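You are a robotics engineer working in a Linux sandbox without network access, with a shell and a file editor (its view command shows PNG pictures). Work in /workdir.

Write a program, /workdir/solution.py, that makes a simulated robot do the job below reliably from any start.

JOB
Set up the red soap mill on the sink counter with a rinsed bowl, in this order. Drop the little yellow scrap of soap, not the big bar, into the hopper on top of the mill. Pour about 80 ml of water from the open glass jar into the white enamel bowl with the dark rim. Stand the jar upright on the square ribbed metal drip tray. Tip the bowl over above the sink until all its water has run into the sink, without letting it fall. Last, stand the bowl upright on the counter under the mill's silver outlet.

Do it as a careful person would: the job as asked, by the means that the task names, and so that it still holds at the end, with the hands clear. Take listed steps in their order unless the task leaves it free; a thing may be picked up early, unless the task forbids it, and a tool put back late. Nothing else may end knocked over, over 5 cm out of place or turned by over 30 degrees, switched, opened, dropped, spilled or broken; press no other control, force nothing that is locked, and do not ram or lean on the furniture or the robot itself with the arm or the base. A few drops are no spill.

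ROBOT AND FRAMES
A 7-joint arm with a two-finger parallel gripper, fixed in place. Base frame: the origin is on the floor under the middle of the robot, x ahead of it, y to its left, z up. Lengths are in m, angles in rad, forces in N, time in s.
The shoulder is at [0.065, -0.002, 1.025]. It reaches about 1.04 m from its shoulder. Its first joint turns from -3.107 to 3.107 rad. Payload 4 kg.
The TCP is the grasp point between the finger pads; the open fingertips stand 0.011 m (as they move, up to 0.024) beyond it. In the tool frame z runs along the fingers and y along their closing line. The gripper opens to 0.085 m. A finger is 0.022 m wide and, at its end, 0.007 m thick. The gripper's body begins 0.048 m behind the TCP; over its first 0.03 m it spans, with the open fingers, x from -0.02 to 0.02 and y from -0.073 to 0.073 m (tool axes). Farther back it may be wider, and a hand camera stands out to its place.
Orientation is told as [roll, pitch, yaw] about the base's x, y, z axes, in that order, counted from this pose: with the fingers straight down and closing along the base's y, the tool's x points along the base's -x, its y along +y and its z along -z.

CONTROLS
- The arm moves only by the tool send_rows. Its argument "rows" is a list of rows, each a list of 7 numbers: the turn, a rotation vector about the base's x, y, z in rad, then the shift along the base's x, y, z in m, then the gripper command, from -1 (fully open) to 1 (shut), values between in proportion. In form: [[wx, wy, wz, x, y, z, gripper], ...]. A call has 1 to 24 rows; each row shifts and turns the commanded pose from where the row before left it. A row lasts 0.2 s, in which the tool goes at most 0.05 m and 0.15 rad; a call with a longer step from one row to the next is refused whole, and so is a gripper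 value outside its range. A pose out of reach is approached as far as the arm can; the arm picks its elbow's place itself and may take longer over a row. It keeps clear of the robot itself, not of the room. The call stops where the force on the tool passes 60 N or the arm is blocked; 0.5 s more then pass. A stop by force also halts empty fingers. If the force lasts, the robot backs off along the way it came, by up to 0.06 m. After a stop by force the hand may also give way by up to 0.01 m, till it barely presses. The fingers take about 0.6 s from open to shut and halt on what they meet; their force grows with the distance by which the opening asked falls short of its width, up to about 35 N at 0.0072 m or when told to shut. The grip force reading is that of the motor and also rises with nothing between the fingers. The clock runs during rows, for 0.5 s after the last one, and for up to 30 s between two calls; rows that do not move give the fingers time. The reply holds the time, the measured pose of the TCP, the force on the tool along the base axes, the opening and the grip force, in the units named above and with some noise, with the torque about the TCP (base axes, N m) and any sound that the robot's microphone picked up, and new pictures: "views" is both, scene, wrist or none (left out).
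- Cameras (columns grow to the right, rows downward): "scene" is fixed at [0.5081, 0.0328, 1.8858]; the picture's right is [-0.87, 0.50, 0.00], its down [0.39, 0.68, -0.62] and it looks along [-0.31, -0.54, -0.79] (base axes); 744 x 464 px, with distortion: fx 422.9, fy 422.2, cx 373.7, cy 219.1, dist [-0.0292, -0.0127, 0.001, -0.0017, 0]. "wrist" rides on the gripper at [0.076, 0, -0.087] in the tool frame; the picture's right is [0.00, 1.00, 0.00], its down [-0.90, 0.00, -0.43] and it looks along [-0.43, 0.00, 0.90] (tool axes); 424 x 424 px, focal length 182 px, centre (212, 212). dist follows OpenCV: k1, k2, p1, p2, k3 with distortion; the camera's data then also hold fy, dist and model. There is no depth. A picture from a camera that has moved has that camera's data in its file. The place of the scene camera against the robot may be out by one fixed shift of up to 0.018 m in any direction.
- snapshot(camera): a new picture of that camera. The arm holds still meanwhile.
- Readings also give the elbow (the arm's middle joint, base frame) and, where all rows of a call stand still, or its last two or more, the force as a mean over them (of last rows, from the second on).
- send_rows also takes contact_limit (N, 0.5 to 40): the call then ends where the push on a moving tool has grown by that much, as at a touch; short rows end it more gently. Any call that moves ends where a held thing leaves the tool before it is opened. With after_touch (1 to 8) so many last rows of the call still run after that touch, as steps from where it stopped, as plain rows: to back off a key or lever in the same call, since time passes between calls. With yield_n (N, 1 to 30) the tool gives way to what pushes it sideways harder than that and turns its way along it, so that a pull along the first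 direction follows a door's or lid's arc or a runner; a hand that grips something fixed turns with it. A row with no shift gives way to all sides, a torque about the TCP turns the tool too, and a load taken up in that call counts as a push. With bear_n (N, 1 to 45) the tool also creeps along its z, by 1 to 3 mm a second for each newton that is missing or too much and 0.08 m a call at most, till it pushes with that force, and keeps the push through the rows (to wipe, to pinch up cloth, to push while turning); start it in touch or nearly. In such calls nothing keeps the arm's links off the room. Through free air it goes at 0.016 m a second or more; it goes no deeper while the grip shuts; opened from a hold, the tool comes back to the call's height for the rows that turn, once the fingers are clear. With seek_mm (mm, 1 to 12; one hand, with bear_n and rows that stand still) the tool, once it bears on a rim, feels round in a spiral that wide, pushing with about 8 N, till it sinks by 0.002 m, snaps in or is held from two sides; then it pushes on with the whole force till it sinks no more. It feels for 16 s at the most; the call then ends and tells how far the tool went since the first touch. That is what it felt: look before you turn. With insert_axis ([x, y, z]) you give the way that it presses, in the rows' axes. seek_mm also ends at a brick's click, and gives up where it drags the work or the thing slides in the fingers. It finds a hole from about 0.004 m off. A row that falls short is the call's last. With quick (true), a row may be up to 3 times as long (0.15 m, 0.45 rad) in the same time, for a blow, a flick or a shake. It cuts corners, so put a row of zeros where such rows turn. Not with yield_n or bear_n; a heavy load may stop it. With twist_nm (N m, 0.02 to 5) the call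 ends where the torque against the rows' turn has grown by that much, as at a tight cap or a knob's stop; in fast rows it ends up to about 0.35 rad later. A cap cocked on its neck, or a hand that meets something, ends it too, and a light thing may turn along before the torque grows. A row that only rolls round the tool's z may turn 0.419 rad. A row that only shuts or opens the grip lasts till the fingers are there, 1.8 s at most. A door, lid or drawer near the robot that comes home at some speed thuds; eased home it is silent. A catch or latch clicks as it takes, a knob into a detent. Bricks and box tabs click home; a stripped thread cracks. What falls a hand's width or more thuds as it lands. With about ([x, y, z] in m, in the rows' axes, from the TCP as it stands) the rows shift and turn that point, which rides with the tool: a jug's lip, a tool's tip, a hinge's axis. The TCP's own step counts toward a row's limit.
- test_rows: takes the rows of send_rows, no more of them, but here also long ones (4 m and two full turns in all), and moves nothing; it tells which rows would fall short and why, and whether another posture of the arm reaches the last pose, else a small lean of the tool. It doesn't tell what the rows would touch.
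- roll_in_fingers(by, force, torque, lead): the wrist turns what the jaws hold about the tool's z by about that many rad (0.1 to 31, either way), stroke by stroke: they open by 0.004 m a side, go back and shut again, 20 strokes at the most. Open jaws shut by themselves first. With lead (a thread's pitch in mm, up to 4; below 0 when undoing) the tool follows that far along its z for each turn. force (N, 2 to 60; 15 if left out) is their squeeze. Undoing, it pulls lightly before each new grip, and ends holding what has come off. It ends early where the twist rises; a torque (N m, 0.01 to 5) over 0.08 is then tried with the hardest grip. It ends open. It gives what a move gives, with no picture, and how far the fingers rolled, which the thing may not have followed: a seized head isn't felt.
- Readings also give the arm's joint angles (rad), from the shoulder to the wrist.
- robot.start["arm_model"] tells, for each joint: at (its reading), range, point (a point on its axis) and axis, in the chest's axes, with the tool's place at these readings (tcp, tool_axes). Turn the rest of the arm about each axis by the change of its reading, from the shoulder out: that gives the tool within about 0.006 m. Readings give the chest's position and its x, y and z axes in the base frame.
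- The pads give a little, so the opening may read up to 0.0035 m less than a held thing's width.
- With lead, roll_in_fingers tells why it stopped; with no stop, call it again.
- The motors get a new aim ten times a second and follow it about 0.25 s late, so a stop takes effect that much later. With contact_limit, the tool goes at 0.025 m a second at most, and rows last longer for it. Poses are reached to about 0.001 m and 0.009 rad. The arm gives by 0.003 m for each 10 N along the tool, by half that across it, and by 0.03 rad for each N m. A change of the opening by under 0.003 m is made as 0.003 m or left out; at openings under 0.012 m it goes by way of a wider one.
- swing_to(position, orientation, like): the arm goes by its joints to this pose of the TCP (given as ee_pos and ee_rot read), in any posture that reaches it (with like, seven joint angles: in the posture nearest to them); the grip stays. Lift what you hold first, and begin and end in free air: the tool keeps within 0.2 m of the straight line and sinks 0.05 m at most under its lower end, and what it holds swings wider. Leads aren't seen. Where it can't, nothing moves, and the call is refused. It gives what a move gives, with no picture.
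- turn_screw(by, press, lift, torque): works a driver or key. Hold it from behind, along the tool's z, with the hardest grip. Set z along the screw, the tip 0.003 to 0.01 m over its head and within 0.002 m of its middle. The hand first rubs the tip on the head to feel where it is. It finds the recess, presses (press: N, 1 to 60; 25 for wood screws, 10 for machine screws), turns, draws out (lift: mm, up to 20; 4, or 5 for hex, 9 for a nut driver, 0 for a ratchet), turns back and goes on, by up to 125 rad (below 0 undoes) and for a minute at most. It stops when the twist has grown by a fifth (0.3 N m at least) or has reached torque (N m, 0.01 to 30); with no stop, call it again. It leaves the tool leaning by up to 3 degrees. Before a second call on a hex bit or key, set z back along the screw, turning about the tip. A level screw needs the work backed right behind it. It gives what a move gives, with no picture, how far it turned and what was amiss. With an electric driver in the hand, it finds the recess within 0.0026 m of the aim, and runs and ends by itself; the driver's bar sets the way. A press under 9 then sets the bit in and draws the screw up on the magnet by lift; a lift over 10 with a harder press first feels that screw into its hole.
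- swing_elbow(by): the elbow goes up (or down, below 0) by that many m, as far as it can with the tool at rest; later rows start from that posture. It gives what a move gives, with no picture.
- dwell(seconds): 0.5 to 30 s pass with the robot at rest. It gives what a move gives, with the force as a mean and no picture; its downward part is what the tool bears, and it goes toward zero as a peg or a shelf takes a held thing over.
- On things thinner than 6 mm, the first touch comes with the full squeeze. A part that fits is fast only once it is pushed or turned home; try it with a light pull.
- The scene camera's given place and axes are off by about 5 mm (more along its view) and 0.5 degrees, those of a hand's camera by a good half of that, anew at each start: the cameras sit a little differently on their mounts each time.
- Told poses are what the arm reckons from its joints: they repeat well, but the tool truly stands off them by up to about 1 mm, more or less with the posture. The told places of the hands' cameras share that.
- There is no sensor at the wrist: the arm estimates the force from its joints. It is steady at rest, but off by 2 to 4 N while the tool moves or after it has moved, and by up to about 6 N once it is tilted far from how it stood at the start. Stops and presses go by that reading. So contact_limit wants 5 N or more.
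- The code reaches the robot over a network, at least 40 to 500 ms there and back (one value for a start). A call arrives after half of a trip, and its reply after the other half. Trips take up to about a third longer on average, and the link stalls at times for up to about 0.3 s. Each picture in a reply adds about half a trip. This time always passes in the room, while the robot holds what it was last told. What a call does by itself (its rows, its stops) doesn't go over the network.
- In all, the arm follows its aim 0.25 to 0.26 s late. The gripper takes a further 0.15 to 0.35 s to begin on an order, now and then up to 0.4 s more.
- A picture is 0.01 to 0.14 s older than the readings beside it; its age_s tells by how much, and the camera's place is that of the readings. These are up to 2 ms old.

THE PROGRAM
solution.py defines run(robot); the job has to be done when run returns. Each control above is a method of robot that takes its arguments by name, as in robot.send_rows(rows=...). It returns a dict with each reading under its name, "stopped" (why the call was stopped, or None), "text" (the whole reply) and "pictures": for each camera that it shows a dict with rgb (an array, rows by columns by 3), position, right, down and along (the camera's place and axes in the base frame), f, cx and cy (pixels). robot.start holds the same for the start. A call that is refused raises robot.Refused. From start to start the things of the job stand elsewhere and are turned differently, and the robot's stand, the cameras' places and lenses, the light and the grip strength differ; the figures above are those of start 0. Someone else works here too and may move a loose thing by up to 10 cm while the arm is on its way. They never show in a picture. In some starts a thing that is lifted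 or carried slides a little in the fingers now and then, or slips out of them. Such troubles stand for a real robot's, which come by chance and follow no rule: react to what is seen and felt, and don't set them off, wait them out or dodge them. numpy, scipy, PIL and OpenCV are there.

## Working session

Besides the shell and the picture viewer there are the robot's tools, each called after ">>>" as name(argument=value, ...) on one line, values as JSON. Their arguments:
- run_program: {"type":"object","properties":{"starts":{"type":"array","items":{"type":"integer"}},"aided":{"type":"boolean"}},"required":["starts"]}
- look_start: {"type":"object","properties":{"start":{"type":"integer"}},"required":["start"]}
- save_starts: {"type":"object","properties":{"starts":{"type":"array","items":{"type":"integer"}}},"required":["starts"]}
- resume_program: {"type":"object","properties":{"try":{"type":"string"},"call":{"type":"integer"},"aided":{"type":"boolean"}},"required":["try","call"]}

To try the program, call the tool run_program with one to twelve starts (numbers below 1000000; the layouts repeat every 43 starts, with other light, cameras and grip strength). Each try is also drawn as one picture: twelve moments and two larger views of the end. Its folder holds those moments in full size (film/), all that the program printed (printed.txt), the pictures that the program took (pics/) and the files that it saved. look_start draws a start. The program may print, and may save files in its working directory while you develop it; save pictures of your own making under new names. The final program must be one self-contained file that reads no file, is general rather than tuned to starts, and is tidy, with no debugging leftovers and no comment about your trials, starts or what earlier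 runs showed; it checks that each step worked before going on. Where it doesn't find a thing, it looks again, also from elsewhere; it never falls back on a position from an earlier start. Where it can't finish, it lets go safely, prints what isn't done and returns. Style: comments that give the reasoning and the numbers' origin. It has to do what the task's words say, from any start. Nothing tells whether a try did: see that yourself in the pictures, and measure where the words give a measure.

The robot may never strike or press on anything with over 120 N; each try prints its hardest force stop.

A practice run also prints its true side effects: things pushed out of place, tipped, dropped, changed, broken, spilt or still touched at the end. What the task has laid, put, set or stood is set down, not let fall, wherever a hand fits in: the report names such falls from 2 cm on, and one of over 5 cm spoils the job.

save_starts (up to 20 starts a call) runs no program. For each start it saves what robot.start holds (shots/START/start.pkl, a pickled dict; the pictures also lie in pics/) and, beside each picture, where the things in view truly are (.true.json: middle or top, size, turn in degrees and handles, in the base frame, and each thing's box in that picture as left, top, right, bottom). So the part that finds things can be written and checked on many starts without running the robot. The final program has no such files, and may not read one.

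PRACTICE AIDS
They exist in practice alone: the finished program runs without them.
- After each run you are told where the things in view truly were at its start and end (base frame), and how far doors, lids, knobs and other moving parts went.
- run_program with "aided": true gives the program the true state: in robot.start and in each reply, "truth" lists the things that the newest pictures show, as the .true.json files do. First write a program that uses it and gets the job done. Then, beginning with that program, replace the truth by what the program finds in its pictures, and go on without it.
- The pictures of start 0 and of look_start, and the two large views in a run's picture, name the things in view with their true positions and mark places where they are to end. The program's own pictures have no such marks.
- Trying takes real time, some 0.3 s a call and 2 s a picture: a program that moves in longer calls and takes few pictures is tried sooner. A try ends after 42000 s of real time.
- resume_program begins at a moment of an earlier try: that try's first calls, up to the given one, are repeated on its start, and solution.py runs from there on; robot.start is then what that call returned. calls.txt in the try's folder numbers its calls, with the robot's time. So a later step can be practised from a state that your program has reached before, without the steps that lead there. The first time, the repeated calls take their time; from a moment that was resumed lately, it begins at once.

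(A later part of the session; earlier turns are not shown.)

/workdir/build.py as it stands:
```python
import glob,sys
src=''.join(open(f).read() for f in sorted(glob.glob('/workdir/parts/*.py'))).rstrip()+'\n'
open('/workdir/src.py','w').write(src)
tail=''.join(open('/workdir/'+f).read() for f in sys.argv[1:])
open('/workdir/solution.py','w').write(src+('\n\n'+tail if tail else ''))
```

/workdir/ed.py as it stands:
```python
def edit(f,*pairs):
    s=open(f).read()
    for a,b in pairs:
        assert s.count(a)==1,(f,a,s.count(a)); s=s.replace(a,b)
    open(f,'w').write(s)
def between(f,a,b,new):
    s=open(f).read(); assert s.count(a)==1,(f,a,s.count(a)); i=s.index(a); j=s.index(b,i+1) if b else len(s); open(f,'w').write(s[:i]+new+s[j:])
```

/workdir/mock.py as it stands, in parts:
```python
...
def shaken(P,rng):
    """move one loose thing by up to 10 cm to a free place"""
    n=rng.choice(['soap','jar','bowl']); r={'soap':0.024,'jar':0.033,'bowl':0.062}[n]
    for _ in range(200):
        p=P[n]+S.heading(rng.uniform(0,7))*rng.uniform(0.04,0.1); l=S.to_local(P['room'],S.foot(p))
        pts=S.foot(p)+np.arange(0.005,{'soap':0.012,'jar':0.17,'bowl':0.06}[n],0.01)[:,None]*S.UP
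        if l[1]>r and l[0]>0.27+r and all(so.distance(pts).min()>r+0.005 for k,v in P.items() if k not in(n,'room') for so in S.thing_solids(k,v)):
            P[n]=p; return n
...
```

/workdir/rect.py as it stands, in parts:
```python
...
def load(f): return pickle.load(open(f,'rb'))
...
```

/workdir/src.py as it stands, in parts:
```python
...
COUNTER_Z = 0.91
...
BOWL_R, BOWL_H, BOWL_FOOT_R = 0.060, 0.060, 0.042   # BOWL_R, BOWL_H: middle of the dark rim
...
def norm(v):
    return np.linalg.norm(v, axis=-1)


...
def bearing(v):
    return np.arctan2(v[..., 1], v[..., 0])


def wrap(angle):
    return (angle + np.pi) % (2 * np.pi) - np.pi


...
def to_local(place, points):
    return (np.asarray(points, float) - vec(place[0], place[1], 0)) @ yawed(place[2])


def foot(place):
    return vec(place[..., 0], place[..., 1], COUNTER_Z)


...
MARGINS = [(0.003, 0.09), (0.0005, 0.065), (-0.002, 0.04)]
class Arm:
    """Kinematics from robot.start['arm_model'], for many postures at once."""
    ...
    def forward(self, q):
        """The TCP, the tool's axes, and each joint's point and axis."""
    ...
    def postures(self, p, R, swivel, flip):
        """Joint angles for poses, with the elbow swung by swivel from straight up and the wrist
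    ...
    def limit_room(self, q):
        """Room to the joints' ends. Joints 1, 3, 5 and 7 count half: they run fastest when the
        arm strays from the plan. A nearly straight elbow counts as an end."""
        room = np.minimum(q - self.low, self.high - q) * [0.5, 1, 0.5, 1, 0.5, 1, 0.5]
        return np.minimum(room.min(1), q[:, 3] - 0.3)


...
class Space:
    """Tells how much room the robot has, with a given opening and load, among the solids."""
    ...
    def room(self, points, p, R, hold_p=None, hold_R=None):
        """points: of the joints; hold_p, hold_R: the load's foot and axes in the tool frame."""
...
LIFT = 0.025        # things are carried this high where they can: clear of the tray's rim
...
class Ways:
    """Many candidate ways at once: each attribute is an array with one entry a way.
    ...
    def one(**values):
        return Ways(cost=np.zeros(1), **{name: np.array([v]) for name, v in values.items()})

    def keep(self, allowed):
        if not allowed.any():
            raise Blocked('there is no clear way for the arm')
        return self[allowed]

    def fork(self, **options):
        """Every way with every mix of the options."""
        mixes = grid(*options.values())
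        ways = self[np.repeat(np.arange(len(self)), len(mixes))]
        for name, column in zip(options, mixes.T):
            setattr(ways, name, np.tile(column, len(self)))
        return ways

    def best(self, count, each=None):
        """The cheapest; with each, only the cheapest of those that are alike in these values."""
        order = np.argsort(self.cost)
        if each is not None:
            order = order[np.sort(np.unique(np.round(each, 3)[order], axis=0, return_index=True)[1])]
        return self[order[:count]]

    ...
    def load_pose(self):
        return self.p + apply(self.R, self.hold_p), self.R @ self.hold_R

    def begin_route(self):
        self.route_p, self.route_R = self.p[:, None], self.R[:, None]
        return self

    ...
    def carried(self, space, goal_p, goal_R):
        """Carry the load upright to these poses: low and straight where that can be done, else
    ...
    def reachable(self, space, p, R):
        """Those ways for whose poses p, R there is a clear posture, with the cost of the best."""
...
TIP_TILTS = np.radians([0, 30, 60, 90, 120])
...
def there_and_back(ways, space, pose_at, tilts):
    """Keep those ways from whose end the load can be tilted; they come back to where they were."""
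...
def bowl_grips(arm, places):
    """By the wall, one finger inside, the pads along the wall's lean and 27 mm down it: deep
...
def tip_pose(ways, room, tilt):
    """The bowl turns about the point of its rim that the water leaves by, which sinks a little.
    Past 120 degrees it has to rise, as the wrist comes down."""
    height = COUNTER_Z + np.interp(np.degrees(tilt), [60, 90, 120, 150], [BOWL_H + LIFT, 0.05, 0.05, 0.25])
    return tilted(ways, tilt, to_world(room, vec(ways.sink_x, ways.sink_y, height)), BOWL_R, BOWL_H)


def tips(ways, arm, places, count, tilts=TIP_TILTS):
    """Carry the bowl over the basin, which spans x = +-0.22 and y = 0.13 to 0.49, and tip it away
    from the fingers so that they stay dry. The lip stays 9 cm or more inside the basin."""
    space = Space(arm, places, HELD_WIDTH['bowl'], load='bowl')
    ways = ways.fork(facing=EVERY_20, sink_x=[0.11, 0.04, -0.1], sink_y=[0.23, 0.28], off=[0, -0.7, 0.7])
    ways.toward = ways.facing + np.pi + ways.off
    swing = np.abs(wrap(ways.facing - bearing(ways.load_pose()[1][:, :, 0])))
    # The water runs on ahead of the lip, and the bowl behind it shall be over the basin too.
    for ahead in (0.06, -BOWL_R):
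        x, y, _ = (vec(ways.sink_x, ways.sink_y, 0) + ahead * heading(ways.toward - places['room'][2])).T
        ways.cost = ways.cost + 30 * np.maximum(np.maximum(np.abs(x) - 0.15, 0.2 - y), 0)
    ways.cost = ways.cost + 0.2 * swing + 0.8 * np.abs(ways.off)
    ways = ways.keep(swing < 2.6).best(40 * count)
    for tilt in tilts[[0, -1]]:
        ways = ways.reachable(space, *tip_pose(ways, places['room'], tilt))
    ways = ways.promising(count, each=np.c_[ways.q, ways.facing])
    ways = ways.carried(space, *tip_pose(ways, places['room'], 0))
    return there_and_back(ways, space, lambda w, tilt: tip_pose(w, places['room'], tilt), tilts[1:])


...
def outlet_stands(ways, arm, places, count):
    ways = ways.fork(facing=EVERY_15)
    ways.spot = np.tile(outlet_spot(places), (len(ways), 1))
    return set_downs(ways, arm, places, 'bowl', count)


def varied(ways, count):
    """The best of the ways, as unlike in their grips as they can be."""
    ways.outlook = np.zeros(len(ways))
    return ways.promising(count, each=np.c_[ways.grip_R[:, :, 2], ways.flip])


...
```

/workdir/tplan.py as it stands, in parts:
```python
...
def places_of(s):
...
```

>>> run_program(starts=[135,152,49,66,92,59], aided=true)

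```text
start 135: the program ran to its end; ended at 301 s after 173 calls; force stops 0; side effects: none; picture: runs/034_start135/film.png
truly, at the start (base frame, m): soap end middle [0.518, 0.168, 0.916], turned 47.0 degrees; soap mill hopper top [0.658, -0.049, 1.086], turned -45.0 degrees; glass jar middle [0.676, 0.04, 0.996], turned -44.0 degrees; enamel bowl middle [0.393, 0.081, 0.94], turned -158.0 degrees; drip tray top [0.677, 0.256, 0.911], turned -135.0 degrees; sink bowl middle [0.266, 0.577, 0.752], turned -45.0 degrees; mill catch spot top [0.595, 0.013, 0.91], turned -135.0 degrees; soap mill crank middle [0.67, -0.061, 1.045], turned to -0.0 degrees (shut 0.0, open 360.0); soap mill pusher middle [0.735, 0.071, 0.951], turned -45.0 degrees; top wash counter drawer middle [0.732, 0.013, 0.787], slid to 0.0 (shut 0.0, open 0.475)
truly, at the end (base frame, m): glass jar middle [0.656, 0.238, 1.0], turned -30.0 degrees; enamel bowl middle [0.593, 0.015, 0.94], turned -122.0 degrees; drip tray top [0.677, 0.256, 0.911], turned -135.0 degrees; sink bowl middle [0.266, 0.577, 0.752], turned -45.0 degrees; mill catch spot top [0.595, 0.013, 0.91], turned -135.0 degrees; soap mill pusher middle [0.735, 0.071, 0.951], turned -45.0 degrees; ribbed drip tray middle [0.677, 0.256, 0.916], turned -135.0 degrees; iron water filter tap middle [0.722, 0.311, 1.229], turned to 0.0 degrees (shut 0.0, open 90.0); conditioner dispenser plunger middle [0.88, 0.159, 1.178], slid to -0.0 (shut 0.0, open 0.022)
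truly, parts that move: soap mill crank turns from 0 (shut) to 360 (open) degrees: -0 at the start, -0 to -0 on the way, 0 at the end; top wash counter drawer slides from 0 (shut) to 475 (open) mm: 0 at the start, 0 to 0 on the way, 0 at the end; iron water filter tap turns from 0 (shut) to 90 (open) degrees: 0 at the start, 0 to 0 on the way, 0 at the end; conditioner dispenser plunger slides from 0 (shut) to 22 (open) mm: -0 at the start, -0 to -0 on the way, -0 at the end; detergent dispenser plunger slides from 0 (shut) to 22 (open) mm: -0 at the start, -0 to -0 on the way, -0 at the end; tap lever turns from 0 (shut) to 40 (open) degrees: -0 at the start, -0 to -0 on the way, -0 at the end; tap spout turns from 0 (shut) to 60 (open) degrees: 0 at the start, 0 to 0 on the way, 0 at the end; kettle switch turns from 0 (shut) to 14 (open) degrees: 0 at the start, 0 to 0 on the way, 0 at the end
  STOP 67 _sq2>squeezed>pour>take>reach>with_room>set_down>glide>through>send stopped in row 9: the force on the tool changed by as much as was asked; the commanded pose now lies on the row's line, as far along as the tool got [0.3, 1.5, -2.7]
Poured about 87 ml.
flake seen: False
All steps are done.
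calls 173 pictures 72 t 300.6 cpu 56

start 152: the program ran to its end; ended at 426 s after 180 calls; force stops 0; side effects: none; picture: runs/034_start152/film.png
truly, at the start (base frame, m): soap end middle [0.403, 0.404, 0.916], turned -23.0 degrees; soap mill hopper top [0.516, 0.163, 1.086], turned -45.0 degrees; glass jar middle [0.622, 0.17, 0.996], turned -157.0 degrees; enamel bowl middle [0.264, 0.288, 0.94], turned -16.0 degrees; drip tray top [0.555, 0.449, 0.911], turned -135.0 degrees; sink bowl middle [0.125, 0.789, 0.752], turned -45.0 degrees; mill catch spot top [0.454, 0.225, 0.91], turned -135.0 degrees; soap mill crank middle [0.528, 0.151, 1.045], turned to -0.0 degrees (shut 0.0, open 360.0); dosing cup middle [0.767, -0.018, 0.948], turned -45.0 degrees; dryer tank middle [0.893, -0.231, 1.067], turned -45.0 degrees
truly, at the end (base frame, m): soap mill hopper top [0.516, 0.163, 1.086], turned -45.0 degrees; glass jar middle [0.553, 0.449, 1.0], turned 158.0 degrees; enamel bowl middle [0.454, 0.223, 0.94], turned -154.0 degrees; drip tray top [0.555, 0.449, 0.911], turned -135.0 degrees; sink bowl middle [0.125, 0.789, 0.752], turned -45.0 degrees; mill catch spot top [0.454, 0.225, 0.91], turned -135.0 degrees; soap mill crank middle [0.528, 0.151, 1.045], turned to 0.0 degrees (shut 0.0, open 360.0); soap mill pusher middle [0.594, 0.283, 0.951], turned -45.0 degrees; ribbed drip tray middle [0.555, 0.449, 0.916], turned -135.0 degrees; iron water filter tap middle [0.58, 0.523, 1.229], turned to 0.0 degrees (shut 0.0, open 90.0); conditioner dispenser plunger middle [0.739, 0.371, 1.178], slid to -0.0 (shut 0.0, open 0.022); laundry soap bar middle [0.583, 0.661, 0.927], turned -45.0 degrees
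truly, parts that move: soap mill crank turns from 0 (shut) to 360 (open) degrees: -0 at the start, -0 to -0 on the way, 0 at the end; conditioner dispenser plunger slides from 0 (shut) to 22 (open) mm: -0 at the start, -0 to -0 on the way, -0 at the end; top wash counter drawer slides from 0 (shut) to 475 (open) mm: 0 at the start, 0 to 0 on the way, 0 at the end; detergent dispenser plunger slides from 0 (shut) to 22 (open) mm: -0 at the start, -0 to -0 on the way, -0 at the end; iron water filter tap turns from 0 (shut) to 90 (open) degrees: 0 at the start, 0 to 0 on the way, 0 at the end; tap spout turns from 0 (shut) to 60 (open) degrees: 0 at the start, 0 to 0 on the way, 0 at the end; tap lever turns from 0 (shut) to 40 (open) degrees: -0 at the start, -0 to -0 on the way, -0 at the end; kettle switch turns from 0 (shut) to 14 (open) degrees: 0 at the start, 0 to 0 on the way, 0 at the end
Poured about 74 ml.
  (pour margin 1)
flake seen: False
A flake of soap may be left in the bowl: there is no clear way to carry the bowl
  (rinse_bowl margin 1)
  (stand_bowl margin 2)
All steps are done.
calls 180 pictures 72 t 424.1 cpu 155

start 49: the program ran to its end; ended at 288 s after 158 calls; force stops 0; side effects: none; picture: runs/034_start49/film.png
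truly, at the start (base frame, m): soap end middle [0.518, 0.168, 0.916], turned 47.0 degrees; soap mill hopper top [0.658, -0.049, 1.086], turned -45.0 degrees; glass jar middle [0.676, 0.04, 0.996], turned -44.0 degrees; enamel bowl middle [0.393, 0.081, 0.94], turned -158.0 degrees; drip tray top [0.677, 0.256, 0.911], turned -135.0 degrees; sink bowl middle [0.266, 0.577, 0.752], turned -45.0 degrees; mill catch spot top [0.595, 0.013, 0.91], turned -135.0 degrees; soap mill crank middle [0.67, -0.061, 1.045], turned to -0.0 degrees (shut 0.0, open 360.0); soap mill pusher middle [0.735, 0.071, 0.951], turned -45.0 degrees; top wash counter drawer middle [0.732, 0.013, 0.787], slid to 0.0 (shut 0.0, open 0.475)
truly, at the end (base frame, m): soap end middle [0.656, -0.05, 1.092], turned -22.0 degrees; soap mill hopper top [0.658, -0.049, 1.086], turned -45.0 degrees; glass jar middle [0.658, 0.235, 1.0], turned -31.0 degrees; enamel bowl middle [0.594, 0.013, 0.94], turned -124.0 degrees; sink bowl middle [0.266, 0.577, 0.752], turned -45.0 degrees; mill catch spot top [0.595, 0.013, 0.91], turned -135.0 degrees; soap mill crank middle [0.67, -0.061, 1.045], turned to -0.0 degrees (shut 0.0, open 360.0); soap mill pusher middle [0.735, 0.071, 0.951], turned -45.0 degrees; ribbed drip tray middle [0.677, 0.256, 0.916], turned -135.0 degrees; conditioner dispenser plunger middle [0.88, 0.159, 1.178], slid to -0.0 (shut 0.0, open 0.022)
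truly, parts that move: soap mill crank turns from 0 (shut) to 360 (open) degrees: -0 at the start, -0 to -0 on the way, -0 at the end; top wash counter drawer slides from 0 (shut) to 475 (open) mm: 0 at the start, 0 to 0 on the way, 0 at the end; conditioner dispenser plunger slides from 0 (shut) to 22 (open) mm: -0 at the start, -0 to -0 on the way, -0 at the end; detergent dispenser plunger slides from 0 (shut) to 22 (open) mm: -0 at the start, -0 to -0 on the way, -0 at the end; tap lever turns from 0 (shut) to 40 (open) degrees: -0 at the start, -0 to -0 on the way, -0 at the end; tap spout turns from 0 (shut) to 60 (open) degrees: 0 at the start, 0 to 0 on the way, 0 at the end; iron water filter tap turns from 0 (shut) to 90 (open) degrees: 0 at the start, 0 to 0 on the way, 0 at the end; kettle switch turns from 0 (shut) to 14 (open) degrees: 0 at the start, 0 to 0 on the way, 0 at the end
  STOP 55 _sq2>squeezed>pour>take>reach>with_room>set_down>glide>through>send stopped in row 9: the force on the tool changed by as much as was asked; the commanded pose now lies on the row's line, as far along as the tool got [-1.5, 1.1, -7.6]
Poured about 83 ml.
  (pour margin 1)
flake seen: False
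All steps are done.
calls 158 pictures 66 t 287.8 cpu 62

start 66: the program ran to its end; ended at 517 s after 276 calls; force stops 0; side effects: none; picture: runs/034_start66/film.png
truly, at the start (base frame, m): soap end middle [0.403, 0.404, 0.916], turned -23.0 degrees; soap mill hopper top [0.516, 0.163, 1.086], turned -45.0 degrees; glass jar middle [0.622, 0.17, 0.996], turned -157.0 degrees; enamel bowl middle [0.264, 0.288, 0.94], turned -16.0 degrees; drip tray top [0.555, 0.449, 0.911], turned -135.0 degrees; sink bowl middle [0.125, 0.789, 0.752], turned -45.0 degrees; mill catch spot top [0.454, 0.225, 0.91], turned -135.0 degrees; soap mill crank middle [0.528, 0.151, 1.045], turned to -0.0 degrees (shut 0.0, open 360.0); dosing cup middle [0.767, -0.018, 0.948], turned -45.0 degrees; dryer tank middle [0.893, -0.231, 1.067], turned -45.0 degrees
truly, at the end (base frame, m): soap mill hopper top [0.516, 0.163, 1.086], turned -45.0 degrees; glass jar middle [0.559, 0.448, 1.0], turned 127.0 degrees; enamel bowl middle [0.455, 0.226, 0.94], turned 51.0 degrees; drip tray top [0.555, 0.449, 0.911], turned -135.0 degrees; sink bowl middle [0.125, 0.789, 0.752], turned -45.0 degrees; mill catch spot top [0.454, 0.225, 0.91], turned -135.0 degrees; soap mill crank middle [0.528, 0.151, 1.045], turned to 0.0 degrees (shut 0.0, open 360.0); soap mill pusher middle [0.594, 0.283, 0.951], turned -45.0 degrees; ribbed drip tray middle [0.555, 0.449, 0.916], turned -135.0 degrees; top wash counter drawer middle [0.59, 0.225, 0.787], slid to 0.0 (shut 0.0, open 0.475); iron water filter tap middle [0.58, 0.523, 1.229], turned to 0.0 degrees (shut 0.0, open 90.0); conditioner dispenser plunger middle [0.739, 0.371, 1.178], slid to -0.0 (shut 0.0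, open 0.022); laundry soap bar middle [0.583, 0.661, 0.927], turned -45.0 degrees; second wash counter drawer middle [0.59, 0.225, 0.641], slid to 0.0 (shut 0.0, open 0.475)
truly, parts that move: soap mill crank turns from 0 (shut) to 360 (open) degrees: -0 at the start, -0 to -0 on the way, 0 at the end; conditioner dispenser plunger slides from 0 (shut) to 22 (open) mm: -0 at the start, -0 to -0 on the way, -0 at the end; top wash counter drawer slides from 0 (shut) to 475 (open) mm: 0 at the start, 0 to 0 on the way, 0 at the end; iron water filter tap turns from 0 (shut) to 90 (open) degrees: 0 at the start, 0 to 0 on the way, 0 at the end; detergent dispenser plunger slides from 0 (shut) to 22 (open) mm: -0 at the start, -0 to -0 on the way, -0 at the end; second wash counter drawer slides from 0 (shut) to 475 (open) mm: 0 at the start, 0 to 0 on the way, 0 at the end; tap spout turns from 0 (shut) to 60 (open) degrees: 0 at the start, 0 to 0 on the way, 0 at the end; tap lever turns from 0 (shut) to 40 (open) degrees: -0 at the start, -0 to -0 on the way, -0 at the end
Poured about 77 ml.
  (rinse_bowl margin 2)
the bowl emptied over the sink: there is no clear way for the arm
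  (rinse_bowl margin 2)
the bowl emptied over the sink: there is no clear way for the arm
  (rinse_bowl margin 2)
the bowl emptied over the sink: there is no clear way for the arm
  (rinse_bowl margin 2)
the bowl emptied over the sink: there is no clear way for the arm
flake seen: False
  (rinse_bowl margin 2)
All steps are done.
calls 276 pictures 116 t 515.7 cpu 100

start 92: the program ran to its end; ended at 298 s after 160 calls; force stops 0; side effects: none; picture: runs/034_start92/film.png
truly, at the start (base frame, m): soap end middle [0.518, 0.168, 0.916], turned 47.0 degrees; soap mill hopper top [0.658, -0.049, 1.086], turned -45.0 degrees; glass jar middle [0.676, 0.04, 0.996], turned -44.0 degrees; enamel bowl middle [0.393, 0.081, 0.94], turned -158.0 degrees; drip tray top [0.677, 0.256, 0.911], turned -135.0 degrees; sink bowl middle [0.266, 0.577, 0.752], turned -45.0 degrees; mill catch spot top [0.595, 0.013, 0.91], turned -135.0 degrees; soap mill crank middle [0.67, -0.061, 1.045], turned to -0.0 degrees (shut 0.0, open 360.0); soap mill pusher middle [0.735, 0.071, 0.951], turned -45.0 degrees; top wash counter drawer middle [0.732, 0.013, 0.787], slid to 0.0 (shut 0.0, open 0.475)
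truly, at the end (base frame, m): glass jar middle [0.657, 0.234, 1.0], turned -30.0 degrees; enamel bowl middle [0.593, 0.013, 0.94], turned -123.0 degrees; drip tray top [0.677, 0.256, 0.911], turned -135.0 degrees; sink bowl middle [0.266, 0.577, 0.752], turned -45.0 degrees; mill catch spot top [0.595, 0.013, 0.91], turned -135.0 degrees; soap mill pusher middle [0.735, 0.071, 0.951], turned -45.0 degrees; ribbed drip tray middle [0.677, 0.256, 0.916], turned -135.0 degrees; iron water filter tap middle [0.722, 0.311, 1.229], turned to 0.0 degrees (shut 0.0, open 90.0); conditioner dispenser plunger middle [0.88, 0.159, 1.178], slid to -0.0 (shut 0.0, open 0.022)
truly, parts that move: soap mill crank turns from 0 (shut) to 360 (open) degrees: -0 at the start, -0 to -0 on the way, 0 at the end; top wash counter drawer slides from 0 (shut) to 475 (open) mm: 0 at the start, 0 to 0 on the way, 0 at the end; iron water filter tap turns from 0 (shut) to 90 (open) degrees: 0 at the start, 0 to 0 on the way, 0 at the end; conditioner dispenser plunger slides from 0 (shut) to 22 (open) mm: -0 at the start, -0 to -0 on the way, -0 at the end; detergent dispenser plunger slides from 0 (shut) to 22 (open) mm: -0 at the start, -0 to -0 on the way, -0 at the end; tap spout turns from 0 (shut) to 60 (open) degrees: 0 at the start, 0 to 0 on the way, 0 at the end; tap lever turns from 0 (shut) to 40 (open) degrees: -0 at the start, -0 to -0 on the way, -0 at the end; kettle switch turns from 0 (shut) to 14 (open) degrees: 0 at the start, 0 to 0 on the way, 0 at the end
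Poured about 84 ml.
  (pour margin 1)
flake seen: False
All steps are done.
calls 160 pictures 65 t 297.6 cpu 60

start 59: the program ran to its end; ended at 297 s after 166 calls; force stops 0; side effects: none; picture: runs/034_start59/film.png
truly, at the start (base frame, m): soap end middle [0.406, -0.335, 0.916], turned 116.0 degrees; soap mill hopper top [0.48, -0.5, 1.086], turned -90.0 degrees; glass jar middle [0.38, -0.48, 0.996], turned -7.0 degrees; enamel bowl middle [0.469, -0.207, 0.94], turned -103.0 degrees; drip tray top [0.671, -0.26, 0.911], turned -180.0 degrees; sink bowl middle [0.646, 0.22, 0.752], turned -90.0 degrees; mill catch spot top [0.48, -0.412, 0.91], turned -180.0 degrees; ribbed drip tray middle [0.671, -0.26, 0.916], turned -180.0 degrees; laundry soap bar middle [0.841, -0.13, 0.927], turned -90.0 degrees; tap spout middle [0.802, 0.22, 1.182], turned to 0.0 degrees (shut 0.0, open 60.0)
truly, at the end (base frame, m): soap end middle [0.486, -0.504, 1.105], turned 180.0 degrees; soap mill hopper top [0.48, -0.5, 1.086], turned -90.0 degrees; glass jar middle [0.669, -0.263, 1.0], turned -67.0 degrees; enamel bowl middle [0.48, -0.413, 0.94], turned -134.0 degrees; drip tray top [0.671, -0.26, 0.911], turned -180.0 degrees; sink bowl middle [0.646, 0.22, 0.752], turned -90.0 degrees; mill catch spot top [0.48, -0.412, 0.91], turned -180.0 degrees; soap mill crank middle [0.48, -0.517, 1.045], turned to -0.0 degrees (shut 0.0, open 360.0); soap mill pusher middle [0.62, -0.47, 0.951], turned -90.0 degrees; ribbed drip tray middle [0.671, -0.26, 0.916], turned -180.0 degrees; top wash counter drawer middle [0.577, -0.509, 0.787], slid to 0.0 (shut 0.0, open 0.475); iron water filter tap middle [0.78, -0.291, 1.229], turned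 to 0.0 degrees (shut 0.0, open 90.0); conditioner dispenser plunger middle [0.785, -0.51, 1.178], slid to -0.0 (shut 0.0, open 0.022); laundry soap bar middle [0.841, -0.13, 0.927], turned -90.0 degrees; dosing cup middle [0.491, -0.74, 0.948], turned -90.0 degrees
truly, parts that move: tap spout turns from 0 (shut) to 60 (open) degrees: 0 at the start, 0 to 0 on the way, 0 at the end; iron water filter tap turns from 0 (shut) to 90 (open) degrees: 0 at the start, 0 to 0 on the way, 0 at the end; soap mill crank turns from 0 (shut) to 360 (open) degrees: -0 at the start, -0 to -0 on the way, -0 at the end; conditioner dispenser plunger slides from 0 (shut) to 22 (open) mm: -0 at the start, -0 to -0 on the way, -0 at the end; top wash counter drawer slides from 0 (shut) to 475 (open) mm: 0 at the start, 0 to 0 on the way, 0 at the end; detergent dispenser plunger slides from 0 (shut) to 22 (open) mm: -0 at the start, -0 to -0 on the way, -0 at the end; second wash counter drawer slides from 0 (shut) to 475 (open) mm: 0 at the start, 0 to 0 on the way, 0 at the end; tap lever turns from 0 (shut) to 40 (open) degrees: -0 at the start, -0 to -0 on the way, -0 at the end
Poured about 81 ml.
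flake seen: False
All steps are done.
calls 166 pictures 66 t 297.1 cpu 57
```

```bash
cd /workdir && export OMP_NUM_THREADS=1 OPENBLAS_NUM_THREADS=1 && python3 build.py && cat > t66.py <<'EOF'
import glob,pickle,numpy as np,src as S
np.set_printoptions(precision=2,suppress=True,linewidth=170)
d='runs/034_start66'; st=pickle.load(open(d+'/start.pkl','rb')); arm=S.Arm(st)
for i,f in enumerate(sorted(glob.glob(d+'/v*.pkl'))):
    v=pickle.load(open(f,'rb'))
    if 'rinse' in v['who'] or 'recover' in v['who'] or 'stand_bowl' in v['who']:
        if v['who'].endswith('check_hold>view>snapshot'):
            print(i,v['call'],v['who'][14:-24],np.array(v['reading']['joint angles']),S.to_local(v['places']['room'],v['reading']['ee_pos']))
print('base',S.to_local(v['places']['room'],[0,0,0]),'mast',S.to_local(v['places']['room'],[-0.06,0.165,0]))
EOF
python3 t66.py; grep -vc "| OK$" m2_all.txt; wc -l m2_all.txt; grep -v "| OK$" m2_all.txt | cut -c1-300
```

```text
51 126 rinse_bowl>take> [ 1.2   0.52  0.02  1.43  0.29  1.53 -1.72] [0.44 0.11 0.99]
52 128 recover> [ 1.2   0.52  0.02  1.43  0.29  1.53 -1.72] [0.44 0.11 0.99]
53 132 recover>put_aside>set_down>carry> [ 1.25  0.49 -0.03  1.52  0.42  1.41 -1.61] [0.43 0.13 0.99]
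63 154 rinse_bowl>take> [ 1.18  0.56  0.03  1.37  0.3   1.54 -1.68] [0.45 0.14 0.99]
64 156 recover> [ 1.18  0.56  0.03  1.37  0.3   1.54 -1.68] [0.45 0.14 0.99]
65 160 recover>put_aside>set_down>carry> [ 1.23  0.54  0.03  1.42  0.35  1.5  -1.74] [0.44 0.13 0.99]
75 182 rinse_bowl>take> [ 1.18  0.57  0.04  1.36  0.3   1.55 -1.68] [0.45 0.14 0.99]
76 184 recover> [ 1.18  0.57  0.04  1.36  0.3   1.55 -1.68] [0.45 0.14 0.99]
77 188 recover>put_aside>set_down>carry> [ 1.24  0.55  0.04  1.42  0.34  1.5  -1.74] [0.44 0.13 0.99]
87 210 rinse_bowl>take> [ 1.19  0.56  0.04  1.36  0.29  1.55 -1.67] [0.44 0.14 0.99]
88 212 recover> [ 1.19  0.56  0.04  1.36  0.29  1.55 -1.67] [0.44 0.14 0.99]
89 216 recover>put_aside>set_down>carry> [ 1.22  0.55  0.01  1.41  0.35  1.51 -1.74] [0.44 0.13 0.99]
99 238 rinse_bowl>take> [ 1.17  0.56  0.02  1.36  0.3   1.55 -1.68] [0.44 0.14 0.99]
100 241 rinse_bowl>tip>carry> [ 1.66  0.82 -0.44  0.96  0.76  1.2  -0.51] [-0.04  0.14  0.99]
103 248 rinse_bowl>tip> [ 0.74  1.59 -1.38  0.66 -0.4   1.4   0.1 ] [0.08 0.27 1.06]
104 251 rinse_bowl>tip> [ 1.66  0.83 -0.44  0.94  0.74  1.22 -0.49] [-0.04  0.14  0.99]
106 254 rinse_bowl>tip>carry> [ 1.66  0.83 -0.44  0.93  0.73  1.23 -0.49] [-0.04  0.14  0.99]
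109 261 rinse_bowl>tip> [ 0.74  1.61 -1.61  0.77 -0.71  1.26 -0.02] [0.11 0.3  1.22]
110 264 rinse_bowl>tip> [ 1.65  0.84 -0.46  0.92  0.73  1.24 -0.47] [-0.04  0.14  0.99]
111 268 stand_bowl>set_down>carry> [ 0.92  0.42  0.01  1.62  0.5   1.12 -1.07] [0.59 0.18 0.99]
base [ 0.47 -0.33  0.  ] mast [ 0.31 -0.26  0.  ]
3
86 m2_all.txt
 6.10  cpu 39 room 2 mill/jar/hand16 squeezed>pour>take>reach>with_room>take | (pour m1) / OK
23.10  cpu 26 room 1 mill/jar/link6 squeezed>pour>pour_once | (pour m1) / (stand_bowl m1) / OK
23.11  cpu 22 room 3  | (stand_bowl m1) / OK
```

View /workdir/runs/034_start66/film.png

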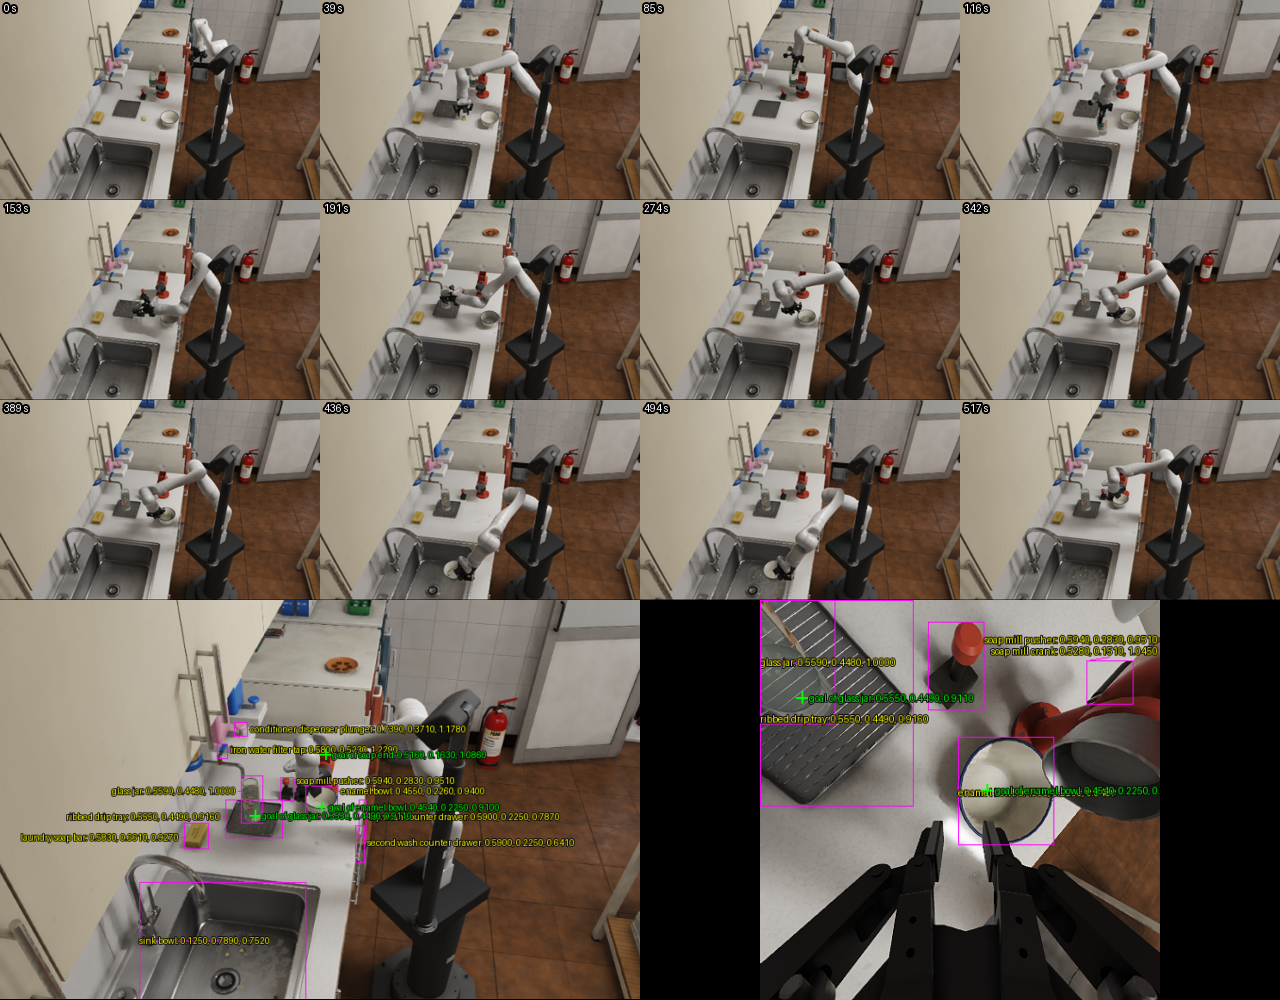

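```bash
cd /workdir && export OMP_NUM_THREADS=1 OPENBLAS_NUM_THREADS=1 && cat > t66b.py <<'EOF'
import glob,pickle,time,traceback,numpy as np,src as S
from scipy.spatial.transform import Rotation as Rot
np.set_printoptions(precision=2,suppress=True,linewidth=170)
d='runs/034_start66'; st=pickle.load(open(d+'/start.pkl','rb')); arm=S.Arm(st)
L=lambda i:pickle.load(open(d+'/v%03d.pkl'%i,'rb'))
def here(v):
    r=v['reading']; return S.Ways.one(q=r['joint angles'],p=r['ee_pos'],R=Rot.from_euler('xyz',r['ee_rot']).as_matrix()@S.TOOL_DOWN,hold_p=v['hold'][0],hold_R=v['hold'][1]).begin_route()
def where(): return '>'.join(x.name for x in traceback.extract_tb(__import__('sys').exc_info()[2])[1:])
for i,j in((50,52),(62,64)):
    P=L(i)['places']; arm.margins=S.MARGINS[0]; t=time.time()
    g=S.bowl_grips(arm,P); a=S.tips(S.varied(g,50),arm,P,300); w=S.outlet_stands(S.varied(a,40),arm,P,200); print('grips',len(g),'tips',len(a),'all',len(w),'t %.0f'%(time.time()-t))
    w=w.best(8,each=w.first_q)
    for k in range(len(w)): print('  cost %.1f at %.0f cam %d pitch %.0f sw %.0f sink'%(w.cost[k],np.degrees(w.at[k]),w.camera[k],np.degrees(w.pitch[k]),np.degrees(w.swivel[k])),w.sink_x[k],w.sink_y[k],w.off[k],'toward %.0f'%np.degrees(w.toward[k]),w.first_q[k])
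    v=L(j); h=here(v); print('here',h.q[0], 'facing %.0f'%np.degrees(S.bearing(h.load_pose()[1][0,:,0])))
    for m in S.MARGINS:
        arm.margins=m
        for count in(100,300,1000):
            t=time.time()
            try: a=S.tips(h,arm,v['places'],count); print('  ',m,count,len(a),'%.1f'%a.cost.min(),'t %.1f'%(time.time()-t))
            except S.Blocked: print('  ',m,count,where(),'t %.1f'%(time.time()-t))
EOF
python3 t66b.py
```

```text
grips 579 tips 1 all 5 t 13
  cost 7.1 at 60 cam -1 pitch 70 sw 0 sink 0.04 0.23 0.0 toward 360 [ 1.24  0.55  0.    1.22  0.29  1.72 -1.72]
here [ 1.2   0.52  0.02  1.43  0.29  1.53 -1.72] facing 59
   (0.003, 0.09) 100 tips>there_and_back>straight>keep t 0.3
   (0.003, 0.09) 300 tips>there_and_back>straight>keep t 0.3
   (0.003, 0.09) 1000 tips>there_and_back>straight>keep t 0.2
   (0.0005, 0.065) 100 tips>there_and_back>straight>keep t 0.2
   (0.0005, 0.065) 300 tips>there_and_back>straight>keep t 0.2
   (0.0005, 0.065) 1000 tips>there_and_back>straight>keep t 0.4
   (-0.002, 0.04) 100 tips>there_and_back>straight>keep t 0.2
   (-0.002, 0.04) 300 tips>there_and_back>straight>keep t 0.3
   (-0.002, 0.04) 1000 tips>there_and_back>straight>keep t 0.2
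grips 537 tips 2 all 10 t 13
  cost 7.0 at 60 cam -1 pitch 70 sw 0 sink 0.04 0.23 0.0 toward 360 [ 1.21  0.59  0.    1.14  0.3   1.75 -1.68]
  cost 7.7 at 260 cam -1 pitch 70 sw 25 sink 0.04 0.23 0.0 toward 360 [-0.64  0.38 -1.29  1.8  -0.1   1.27  2.41]
here [ 1.18  0.56  0.03  1.37  0.3   1.54 -1.68] facing 59
   (0.003, 0.09) 100 tips>there_and_back>straight>keep t 0.2
   (0.003, 0.09) 300 tips>there_and_back>straight>keep t 0.4
   (0.003, 0.09) 1000 tips>there_and_back>straight>keep t 0.2
   (0.0005, 0.065) 100 tips>there_and_back>straight>keep t 0.2
   (0.0005, 0.065) 300 tips>there_and_back>straight>keep t 0.3
   (0.0005, 0.065) 1000 tips>there_and_back>straight>keep t 0.3
   (-0.002, 0.04) 100 tips>there_and_back>straight>keep t 0.2
   (-0.002, 0.04) 300 tips>there_and_back>straight>keep t 0.3
   (-0.002, 0.04) 1000 tips>there_and_back>straight>keep t 0.3
```

```bash
cd /workdir && export OMP_NUM_THREADS=1 OPENBLAS_NUM_THREADS=1 && cat > t66c.py <<'EOF'
exec(open('t66b.py').read().split('for i,j in')[0])
from collections import Counter
def wide(ways,P,count):
    space=S.Space(arm,P,0.0065,load='bowl')
    ways=ways.fork(facing=S.EVERY_20,sink_x=[0.13,0.08,0.02,-0.1],sink_y=[0.23,0.28,0.34,0.39],off=[0,-0.7,0.7,-1.2,1.2])
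    ways.toward=ways.facing+np.pi+ways.off
    swing=np.abs(S.wrap(ways.facing-S.bearing(ways.load_pose()[1][:,:,0])))
    ways=ways.keep(swing<2.6); n=[len(ways)]
    if len(ways)>20000: ways=ways[np.random.default_rng(0).permutation(len(ways))[:20000]]
    for tilt in S.TIP_TILTS[[0,-1]]: ways=ways.reachable(space,*S.tip_pose(ways,P['room'],tilt)); n.append(len(ways))
    if len(ways)>count: ways=ways[np.random.default_rng(0).permutation(len(ways))[:count]]
    ways=ways.carried(space,*S.tip_pose(ways,P['room'],0)); n.append(len(ways))
    try: ways=S.there_and_back(ways,space,lambda w,t:S.tip_pose(w,P['room'],t),S.TIP_TILTS[1:]); n.append(len(ways))
    finally: print('funnel',n)
    return ways
def show(w,grip):
    w=w.best(14); sp=S.Space(arm,P,0.0065,load='bowl'); p,R,pts,_=arm.forward(w.q); room=sp.room(pts,p,R,w.hold_p,w.hold_R)
    for k in range(len(w)): print('  cost %.1f'%w.cost[k],'at %.0f cam %d pitch %.0f sw %.0f'%(np.degrees(w.at[k]),w.camera[k],np.degrees(w.pitch[k]),np.degrees(w.swivel[k])) if grip else '','sink',w.sink_x[k],w.sink_y[k],'off',w.off[k],'toward(room) %.0f'%np.degrees(S.wrap(w.toward[k]-P['room'][2])),'room %.0f'%(room[k]*1000))
P=L(52)['places']
try: show(wide(here(L(52)),P,2000),False)
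except S.Blocked: print('none')
P=L(50)['places']; g=S.bowl_grips(arm,P); t=time.time()
w=wide(g,P,4000); show(w,True); print(Counter(np.degrees(w.swivel).round()),Counter(w.off),Counter(w.sink_x),Counter(w.sink_y),time.time()-t)
EOF
python3 t66c.py
```

```text
funnel [1200, 206, 4, 2]
none
funnel [694800, 5660, 28, 9]Traceback (most recent call last):
  File "/workdir/t66c.py", line 23, in <module>
    w=wide(g,P,4000); show(w,True); print(Counter(np.degrees(w.swivel).round()),Counter(w.off),Counter(w.sink_x),Counter(w.sink_y),time.time()-t)
  File "/workdir/t66c.py", line 13, in wide
    try: ways=S.there_and_back(ways,space,lambda w,t:S.tip_pose(w,P['room'],t),S.TIP_TILTS[1:]); n.append(len(ways))
              ~~~~~~~~~~~~~~~~^^^^^^^^^^^^^^^^^^^^^^^^^^^^^^^^^^^^^^^^^^^^^^^^^^^^^^^^^^^^^^^^^
  File "/workdir/src.py", line 864, in there_and_back
    trial = trial.straight(space, *pose_at(trial, tilt), stride=0.015)
  File "/workdir/src.py", line 506, in straight
    return ways.keep(allowed)
           ~~~~~~~~~^^^^^^^^^
  File "/workdir/src.py", line 436, in keep
    raise Blocked('there is no clear way for the arm')
src.Blocked: there is no clear way for the arm
```

```bash
cd /workdir && export OMP_NUM_THREADS=1 OPENBLAS_NUM_THREADS=1 && cat > t66d.py <<'EOF'
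exec(open('t66b.py').read().split('for i,j in')[0])
from collections import Counter
P=L(50)['places']; space=S.Space(arm,P,0.0065,load='bowl'); g=S.bowl_grips(arm,P)
g=g.best(99,each=np.c_[g.camera,g.pitch])
for rise in (0,0.05,0.1,0.15):
    w=g.fork(facing=S.EVERY_20,sink_x=[0.11,0.04,-0.1],sink_y=[0.23,0.28,0.34],off=[0,-0.7,0.7,-1.3,1.3]); w.toward=w.facing+np.pi+w.off; n=len(w)
    p,R=S.tip_pose(w,P['room'],S.TIP_TILTS[-1]); p=p+rise*S.UP
    ok=w.reachable(space,p,R); both=ok.reachable(space,*S.tip_pose(ok,P['room'],0))
    print(rise,n,len(ok),len(both),sorted(Counter(np.degrees(S.wrap(both.toward-P['room'][2])/30).round()*30).items()).__repr__().replace('np.float64',''))
    if rise in(0,0.1):
        w.p,w.R=p,R; w=w.fork(swivel=np.radians([0,-45,45]),flip=[1]); q=arm.postures(w.p,w.R,w.swivel,w.flip); pp,RR,pts,_=arm.forward(q)
        reach=S.norm(pp-w.p)<0.001; lim=arm.limit_room(q)>0.09; print('   reach',reach.mean(),'limits',(reach&lim).mean())
        m=reach&lim; allS=space.solids; c=Counter()
        for so in allS:
            space.solids=[so]; c[so.name]=c[so.name]|(space.room(pts[m],pp[m],RR[m],w.hold_p[m],w.hold_R[m])<0.003)
        space.solids=allS; print('   ',{k:round(float(v.mean()),2) for k,v in c.items() if v.any()})
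EOF
python3 t66d.py; wc -l m2_shake.txt;  grep -v "| OK$" m2_shake.txt | cut -c1-300
```

```text
0 4860 550 6 [((30.0), 2), ((60.0), 4)]
   reach 0.3962962962962963 limits 0.23148148148148148
    {'mast': 0.46, 'mill': 0.08, 'counter': 0.51, 'drawers': 0.32, 'ledge': 0.0, 'tap': 0.01, 'tray': 0.04, 'jar': 0.02}
0.05 4860 751 14 [((30.0), 6), ((60.0), 8)]
0.1 4860 978 61 [((-90.0), 2), ((0.0), 20), ((30.0), 22), ((60.0), 17)]
   reach 0.40329218106995884 limits 0.24547325102880657
    {'mast': 0.46, 'mill': 0.02, 'counter': 0.09, 'drawers': 0.09, 'spout': 0.02, 'tap': 0.17, 'tray': 0.0, 'jar': 0.02}
0.15 4860 1008 63 [((-90.0), 4), ((0.0), 20), ((30.0), 22), ((60.0), 17)]
57 m2_shake.txt
 6.20 soap cpu 28 room -2 mill/jar/hand10 squeezed>pour>take>open_to | (pour m1) / OK
16.20 soap cpu 54 room 3  | (pour m1) / OK
23.20 jar cpu 21 room 3  | (stand_bowl m2) / OK
33.20 bowl cpu 24 room 3  | A flake of soap may be left in the bowl: NCW for the arm / OK
 6.21 soap cpu 27 room 1 mill/jar/hand10 squeezed>pour>take>open_to | (pour m1) / OK
```

```bash
cd /workdir && export OMP_NUM_THREADS=1 OPENBLAS_NUM_THREADS=1 && python3 - <<'EOF'
from ed import edit
edit('parts/d_steps.py',
('''    Past 120 degrees it has to rise, as the wrist comes down."""
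    height = COUNTER_Z + np.interp(np.degrees(tilt), [60, 90, 120, 150], [BOWL_H + LIFT, 0.05, 0.05, 0.25])
''','''    Past 90 degrees the water is out and the wrist comes down, so the bowl may rise; past 120 it must."""
    height = COUNTER_Z + (np.interp(np.degrees(tilt), [60, 90, 120, 150], [BOWL_H + LIFT, 0.05, 0.05, 0.25])
                          + np.interp(np.degrees(tilt), [90, 120, 150], [0, 1, 0]) * ways.rise)
'''),
("sink_y=[0.23, 0.28], off=[0, -0.7, 0.7])","sink_y=[0.23, 0.28], off=[0, -0.7, 0.7],\n                     rise=[0, 0.1])"),
("0.8 * np.abs(ways.off)\n","0.8 * np.abs(ways.off) + 4 * ways.rise\n"),
(".best(40 * count)",".best(60 * count)"))
EOF
python3 build.py; awk 'length>110' src.py; sed -i 's/for count in(100,300,1000)/for count in(100,)/; s/w.off\[k\],/w.off[k],w.rise[k],/' t66b.py; python3 t66b.py
```

```text
grips 579 tips 11 all 33 t 22
  cost 5.2 at 100 cam -1 pitch 70 sw 25 sink 0.04 0.23 0.0 0.1 toward 360 [ 0.87  0.48 -0.92  1.55  0.71  1.63 -1.65]
  cost 6.4 at 160 cam -1 pitch 90 sw 25 sink 0.04 0.23 -0.7 0.1 toward 360 [ 0.48  0.37 -1.31  1.74  0.6   1.5  -0.68]
  cost 6.4 at 140 cam -1 pitch 90 sw 25 sink 0.04 0.23 -0.7 0.1 toward 360 [ 0.69  0.43 -1.04  1.58  0.56  1.59 -0.91]
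  cost 6.4 at 120 cam -1 pitch 90 sw 25 sink 0.04 0.23 -0.7 0.1 toward 360 [ 0.77  0.49 -0.86  1.43  0.5   1.66 -1.13]
  cost 7.0 at 220 cam -1 pitch 90 sw -25 sink 0.04 0.23 -0.7 0.1 toward 360 [ 0.21 -0.36 -0.63  2.1  -0.19  1.04  1.5 ]
  cost 7.1 at 60 cam -1 pitch 70 sw 0 sink 0.04 0.23 0.0 0.0 toward 360 [ 1.24  0.55  0.    1.22  0.29  1.72 -1.72]
  cost 7.5 at 80 cam -1 pitch 90 sw 0 sink 0.04 0.23 -0.7 0.1 toward 360 [ 1.1   0.51  0.    1.22  0.09  1.7  -1.28]
  cost 7.6 at 100 cam -1 pitch 90 sw 0 sink 0.04 0.23 -0.7 0.1 toward 360 [ 1.21  0.45  0.    1.31  0.15  1.64 -1.04]
here [ 1.2   0.52  0.02  1.43  0.29  1.53 -1.72] facing 59
   (0.003, 0.09) 100 2 4.3 t 1.0
   (0.0005, 0.065) 100 3 4.3 t 0.8
   (-0.002, 0.04) 100 3 4.3 t 0.8
grips 537 tips 11 all 43 t 23
  cost 5.2 at 100 cam -1 pitch 70 sw 25 sink 0.04 0.23 0.0 0.1 toward 360 [ 0.86  0.49 -0.88  1.51  0.73  1.63 -1.59]
  cost 6.3 at 160 cam -1 pitch 90 sw 25 sink 0.04 0.23 -0.7 0.1 toward 360 [ 0.5   0.38 -1.24  1.7   0.62  1.5  -0.62]
  cost 6.3 at 140 cam -1 pitch 90 sw 25 sink 0.04 0.23 -0.7 0.1 toward 360 [ 0.7   0.44 -0.98  1.53  0.57  1.59 -0.86]
  cost 6.4 at 120 cam -1 pitch 90 sw 25 sink 0.04 0.23 -0.7 0.1 toward 360 [ 0.79  0.52 -0.82  1.37  0.52  1.67 -1.07]
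  cost 7.0 at 60 cam -1 pitch 70 sw 0 sink 0.04 0.23 0.0 0.0 toward 360 [ 1.21  0.59  0.    1.14  0.3   1.75 -1.68]
  cost 7.5 at 80 cam -1 pitch 90 sw 0 sink 0.04 0.23 -0.7 0.1 toward 360 [ 1.07  0.56  0.    1.13  0.09  1.73 -1.25]
  cost 7.6 at 100 cam -1 pitch 90 sw 0 sink 0.04 0.23 -0.7 0.1 toward 360 [ 1.18  0.49  0.    1.24  0.16  1.66 -1.01]
  cost 7.7 at 260 cam -1 pitch 70 sw 25 sink 0.04 0.23 0.0 0.0 toward 360 [-0.64  0.38 -1.29  1.8  -0.1   1.27  2.41]
here [ 1.18  0.56  0.03  1.37  0.3   1.54 -1.68] facing 59
   (0.003, 0.09) 100 1 5.8 t 0.5
   (0.0005, 0.065) 100 1 5.8 t 0.6
   (-0.002, 0.04) 100 1 5.8 t 0.6
```

```bash
cd /workdir && export OMP_NUM_THREADS=1 OPENBLAS_NUM_THREADS=1 && python3 fin.py 034; DRIFT=10 timeout 540 python3 mock2.py "[(23,s) for s in range(10)]" | cut -c1-300; wc -l m2_shake.txt; grep -v "| OK$" m2_shake.txt | cut -c1-330 | tail -n +6
```

```text
23.0  cpu 32 room 3  | OK
23.1  cpu 29 room 3  | OK
23.2  cpu 30 room 3  | OK
23.3  cpu 29 room 3  | LIMIT [ 1.26  0.8  -0.54  1.47 -1.93 -2.02  0.65] / (stand_jar m1) / OK
23.4  cpu 31 room 3  | A flake of soap may be left in the bowl: NCW for the arm / OK
23.5  cpu 29 room 3  | OK
23.6  cpu 29 room 3 bowl/jar/hand14 squeezed>pour>pour_once | OK
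23.7  cpu 29 room 3  | (stand_jar m2) / OK
23.8  cpu 30 room 1 mill/jar/link6 squeezed>pour>pour_once | (pour m1) / A flake of soap may be left in the bowl: NCW for the arm / OK
23.9  cpu 29 room 3  | OK
57 m2_shake.txt
```

View /workdir/v/a.png

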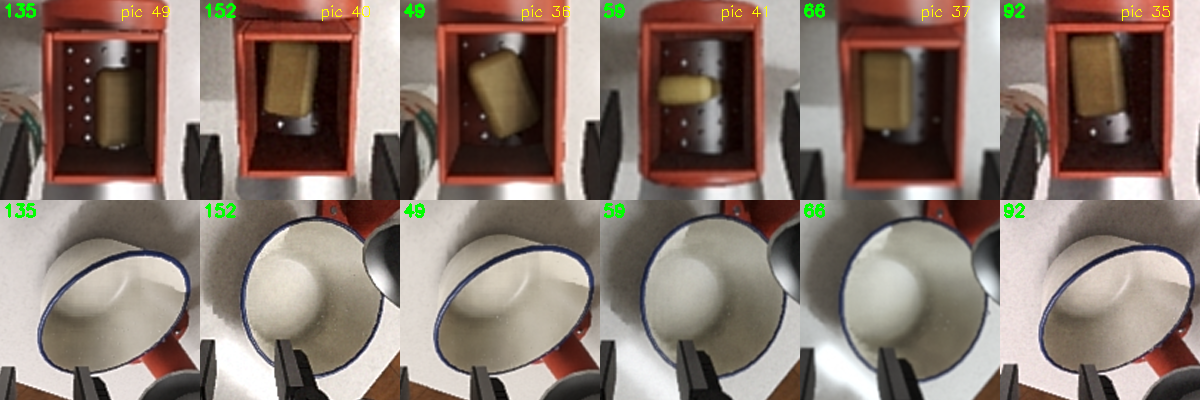

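```bash
cd /workdir && export OMP_NUM_THREADS=1 OPENBLAS_NUM_THREADS=1; ps -eo pid,etime,time,pcpu,args | grep mock2 | grep -v grep | cut -c1-150; wc -l m2_shake.txt; tail -2 m2_shake.txt | cut -c1-200; python3 - <<'EOF'
import numpy as np, mock, src as S
from tplan import places_of
P=places_of(14); tag=mock.shaken(P,np.random.default_rng(2100+14)); print(tag,{k:(S.to_local(P['mill'],S.foot(v))[:2]*1000).round() for k,v in P.items()})
EOF
```

```text
71 m2_shake.txt
26.21 bowl cpu 30 room 3  | OK
27.21 jar cpu 28 room 3 bowl/jar/hand10 squeezed>pour>pour_once | OK
soap {'room': array([-720., -150.]), 'mill': array([0., 0.]), 'pusher': array([-30., 140.]), 'soap': array([144.,  30.]), 'jar': array([-193.,   58.]), 'bowl': array([-273.,  -86.]), 'tray': array([-180.,  230.])}
```

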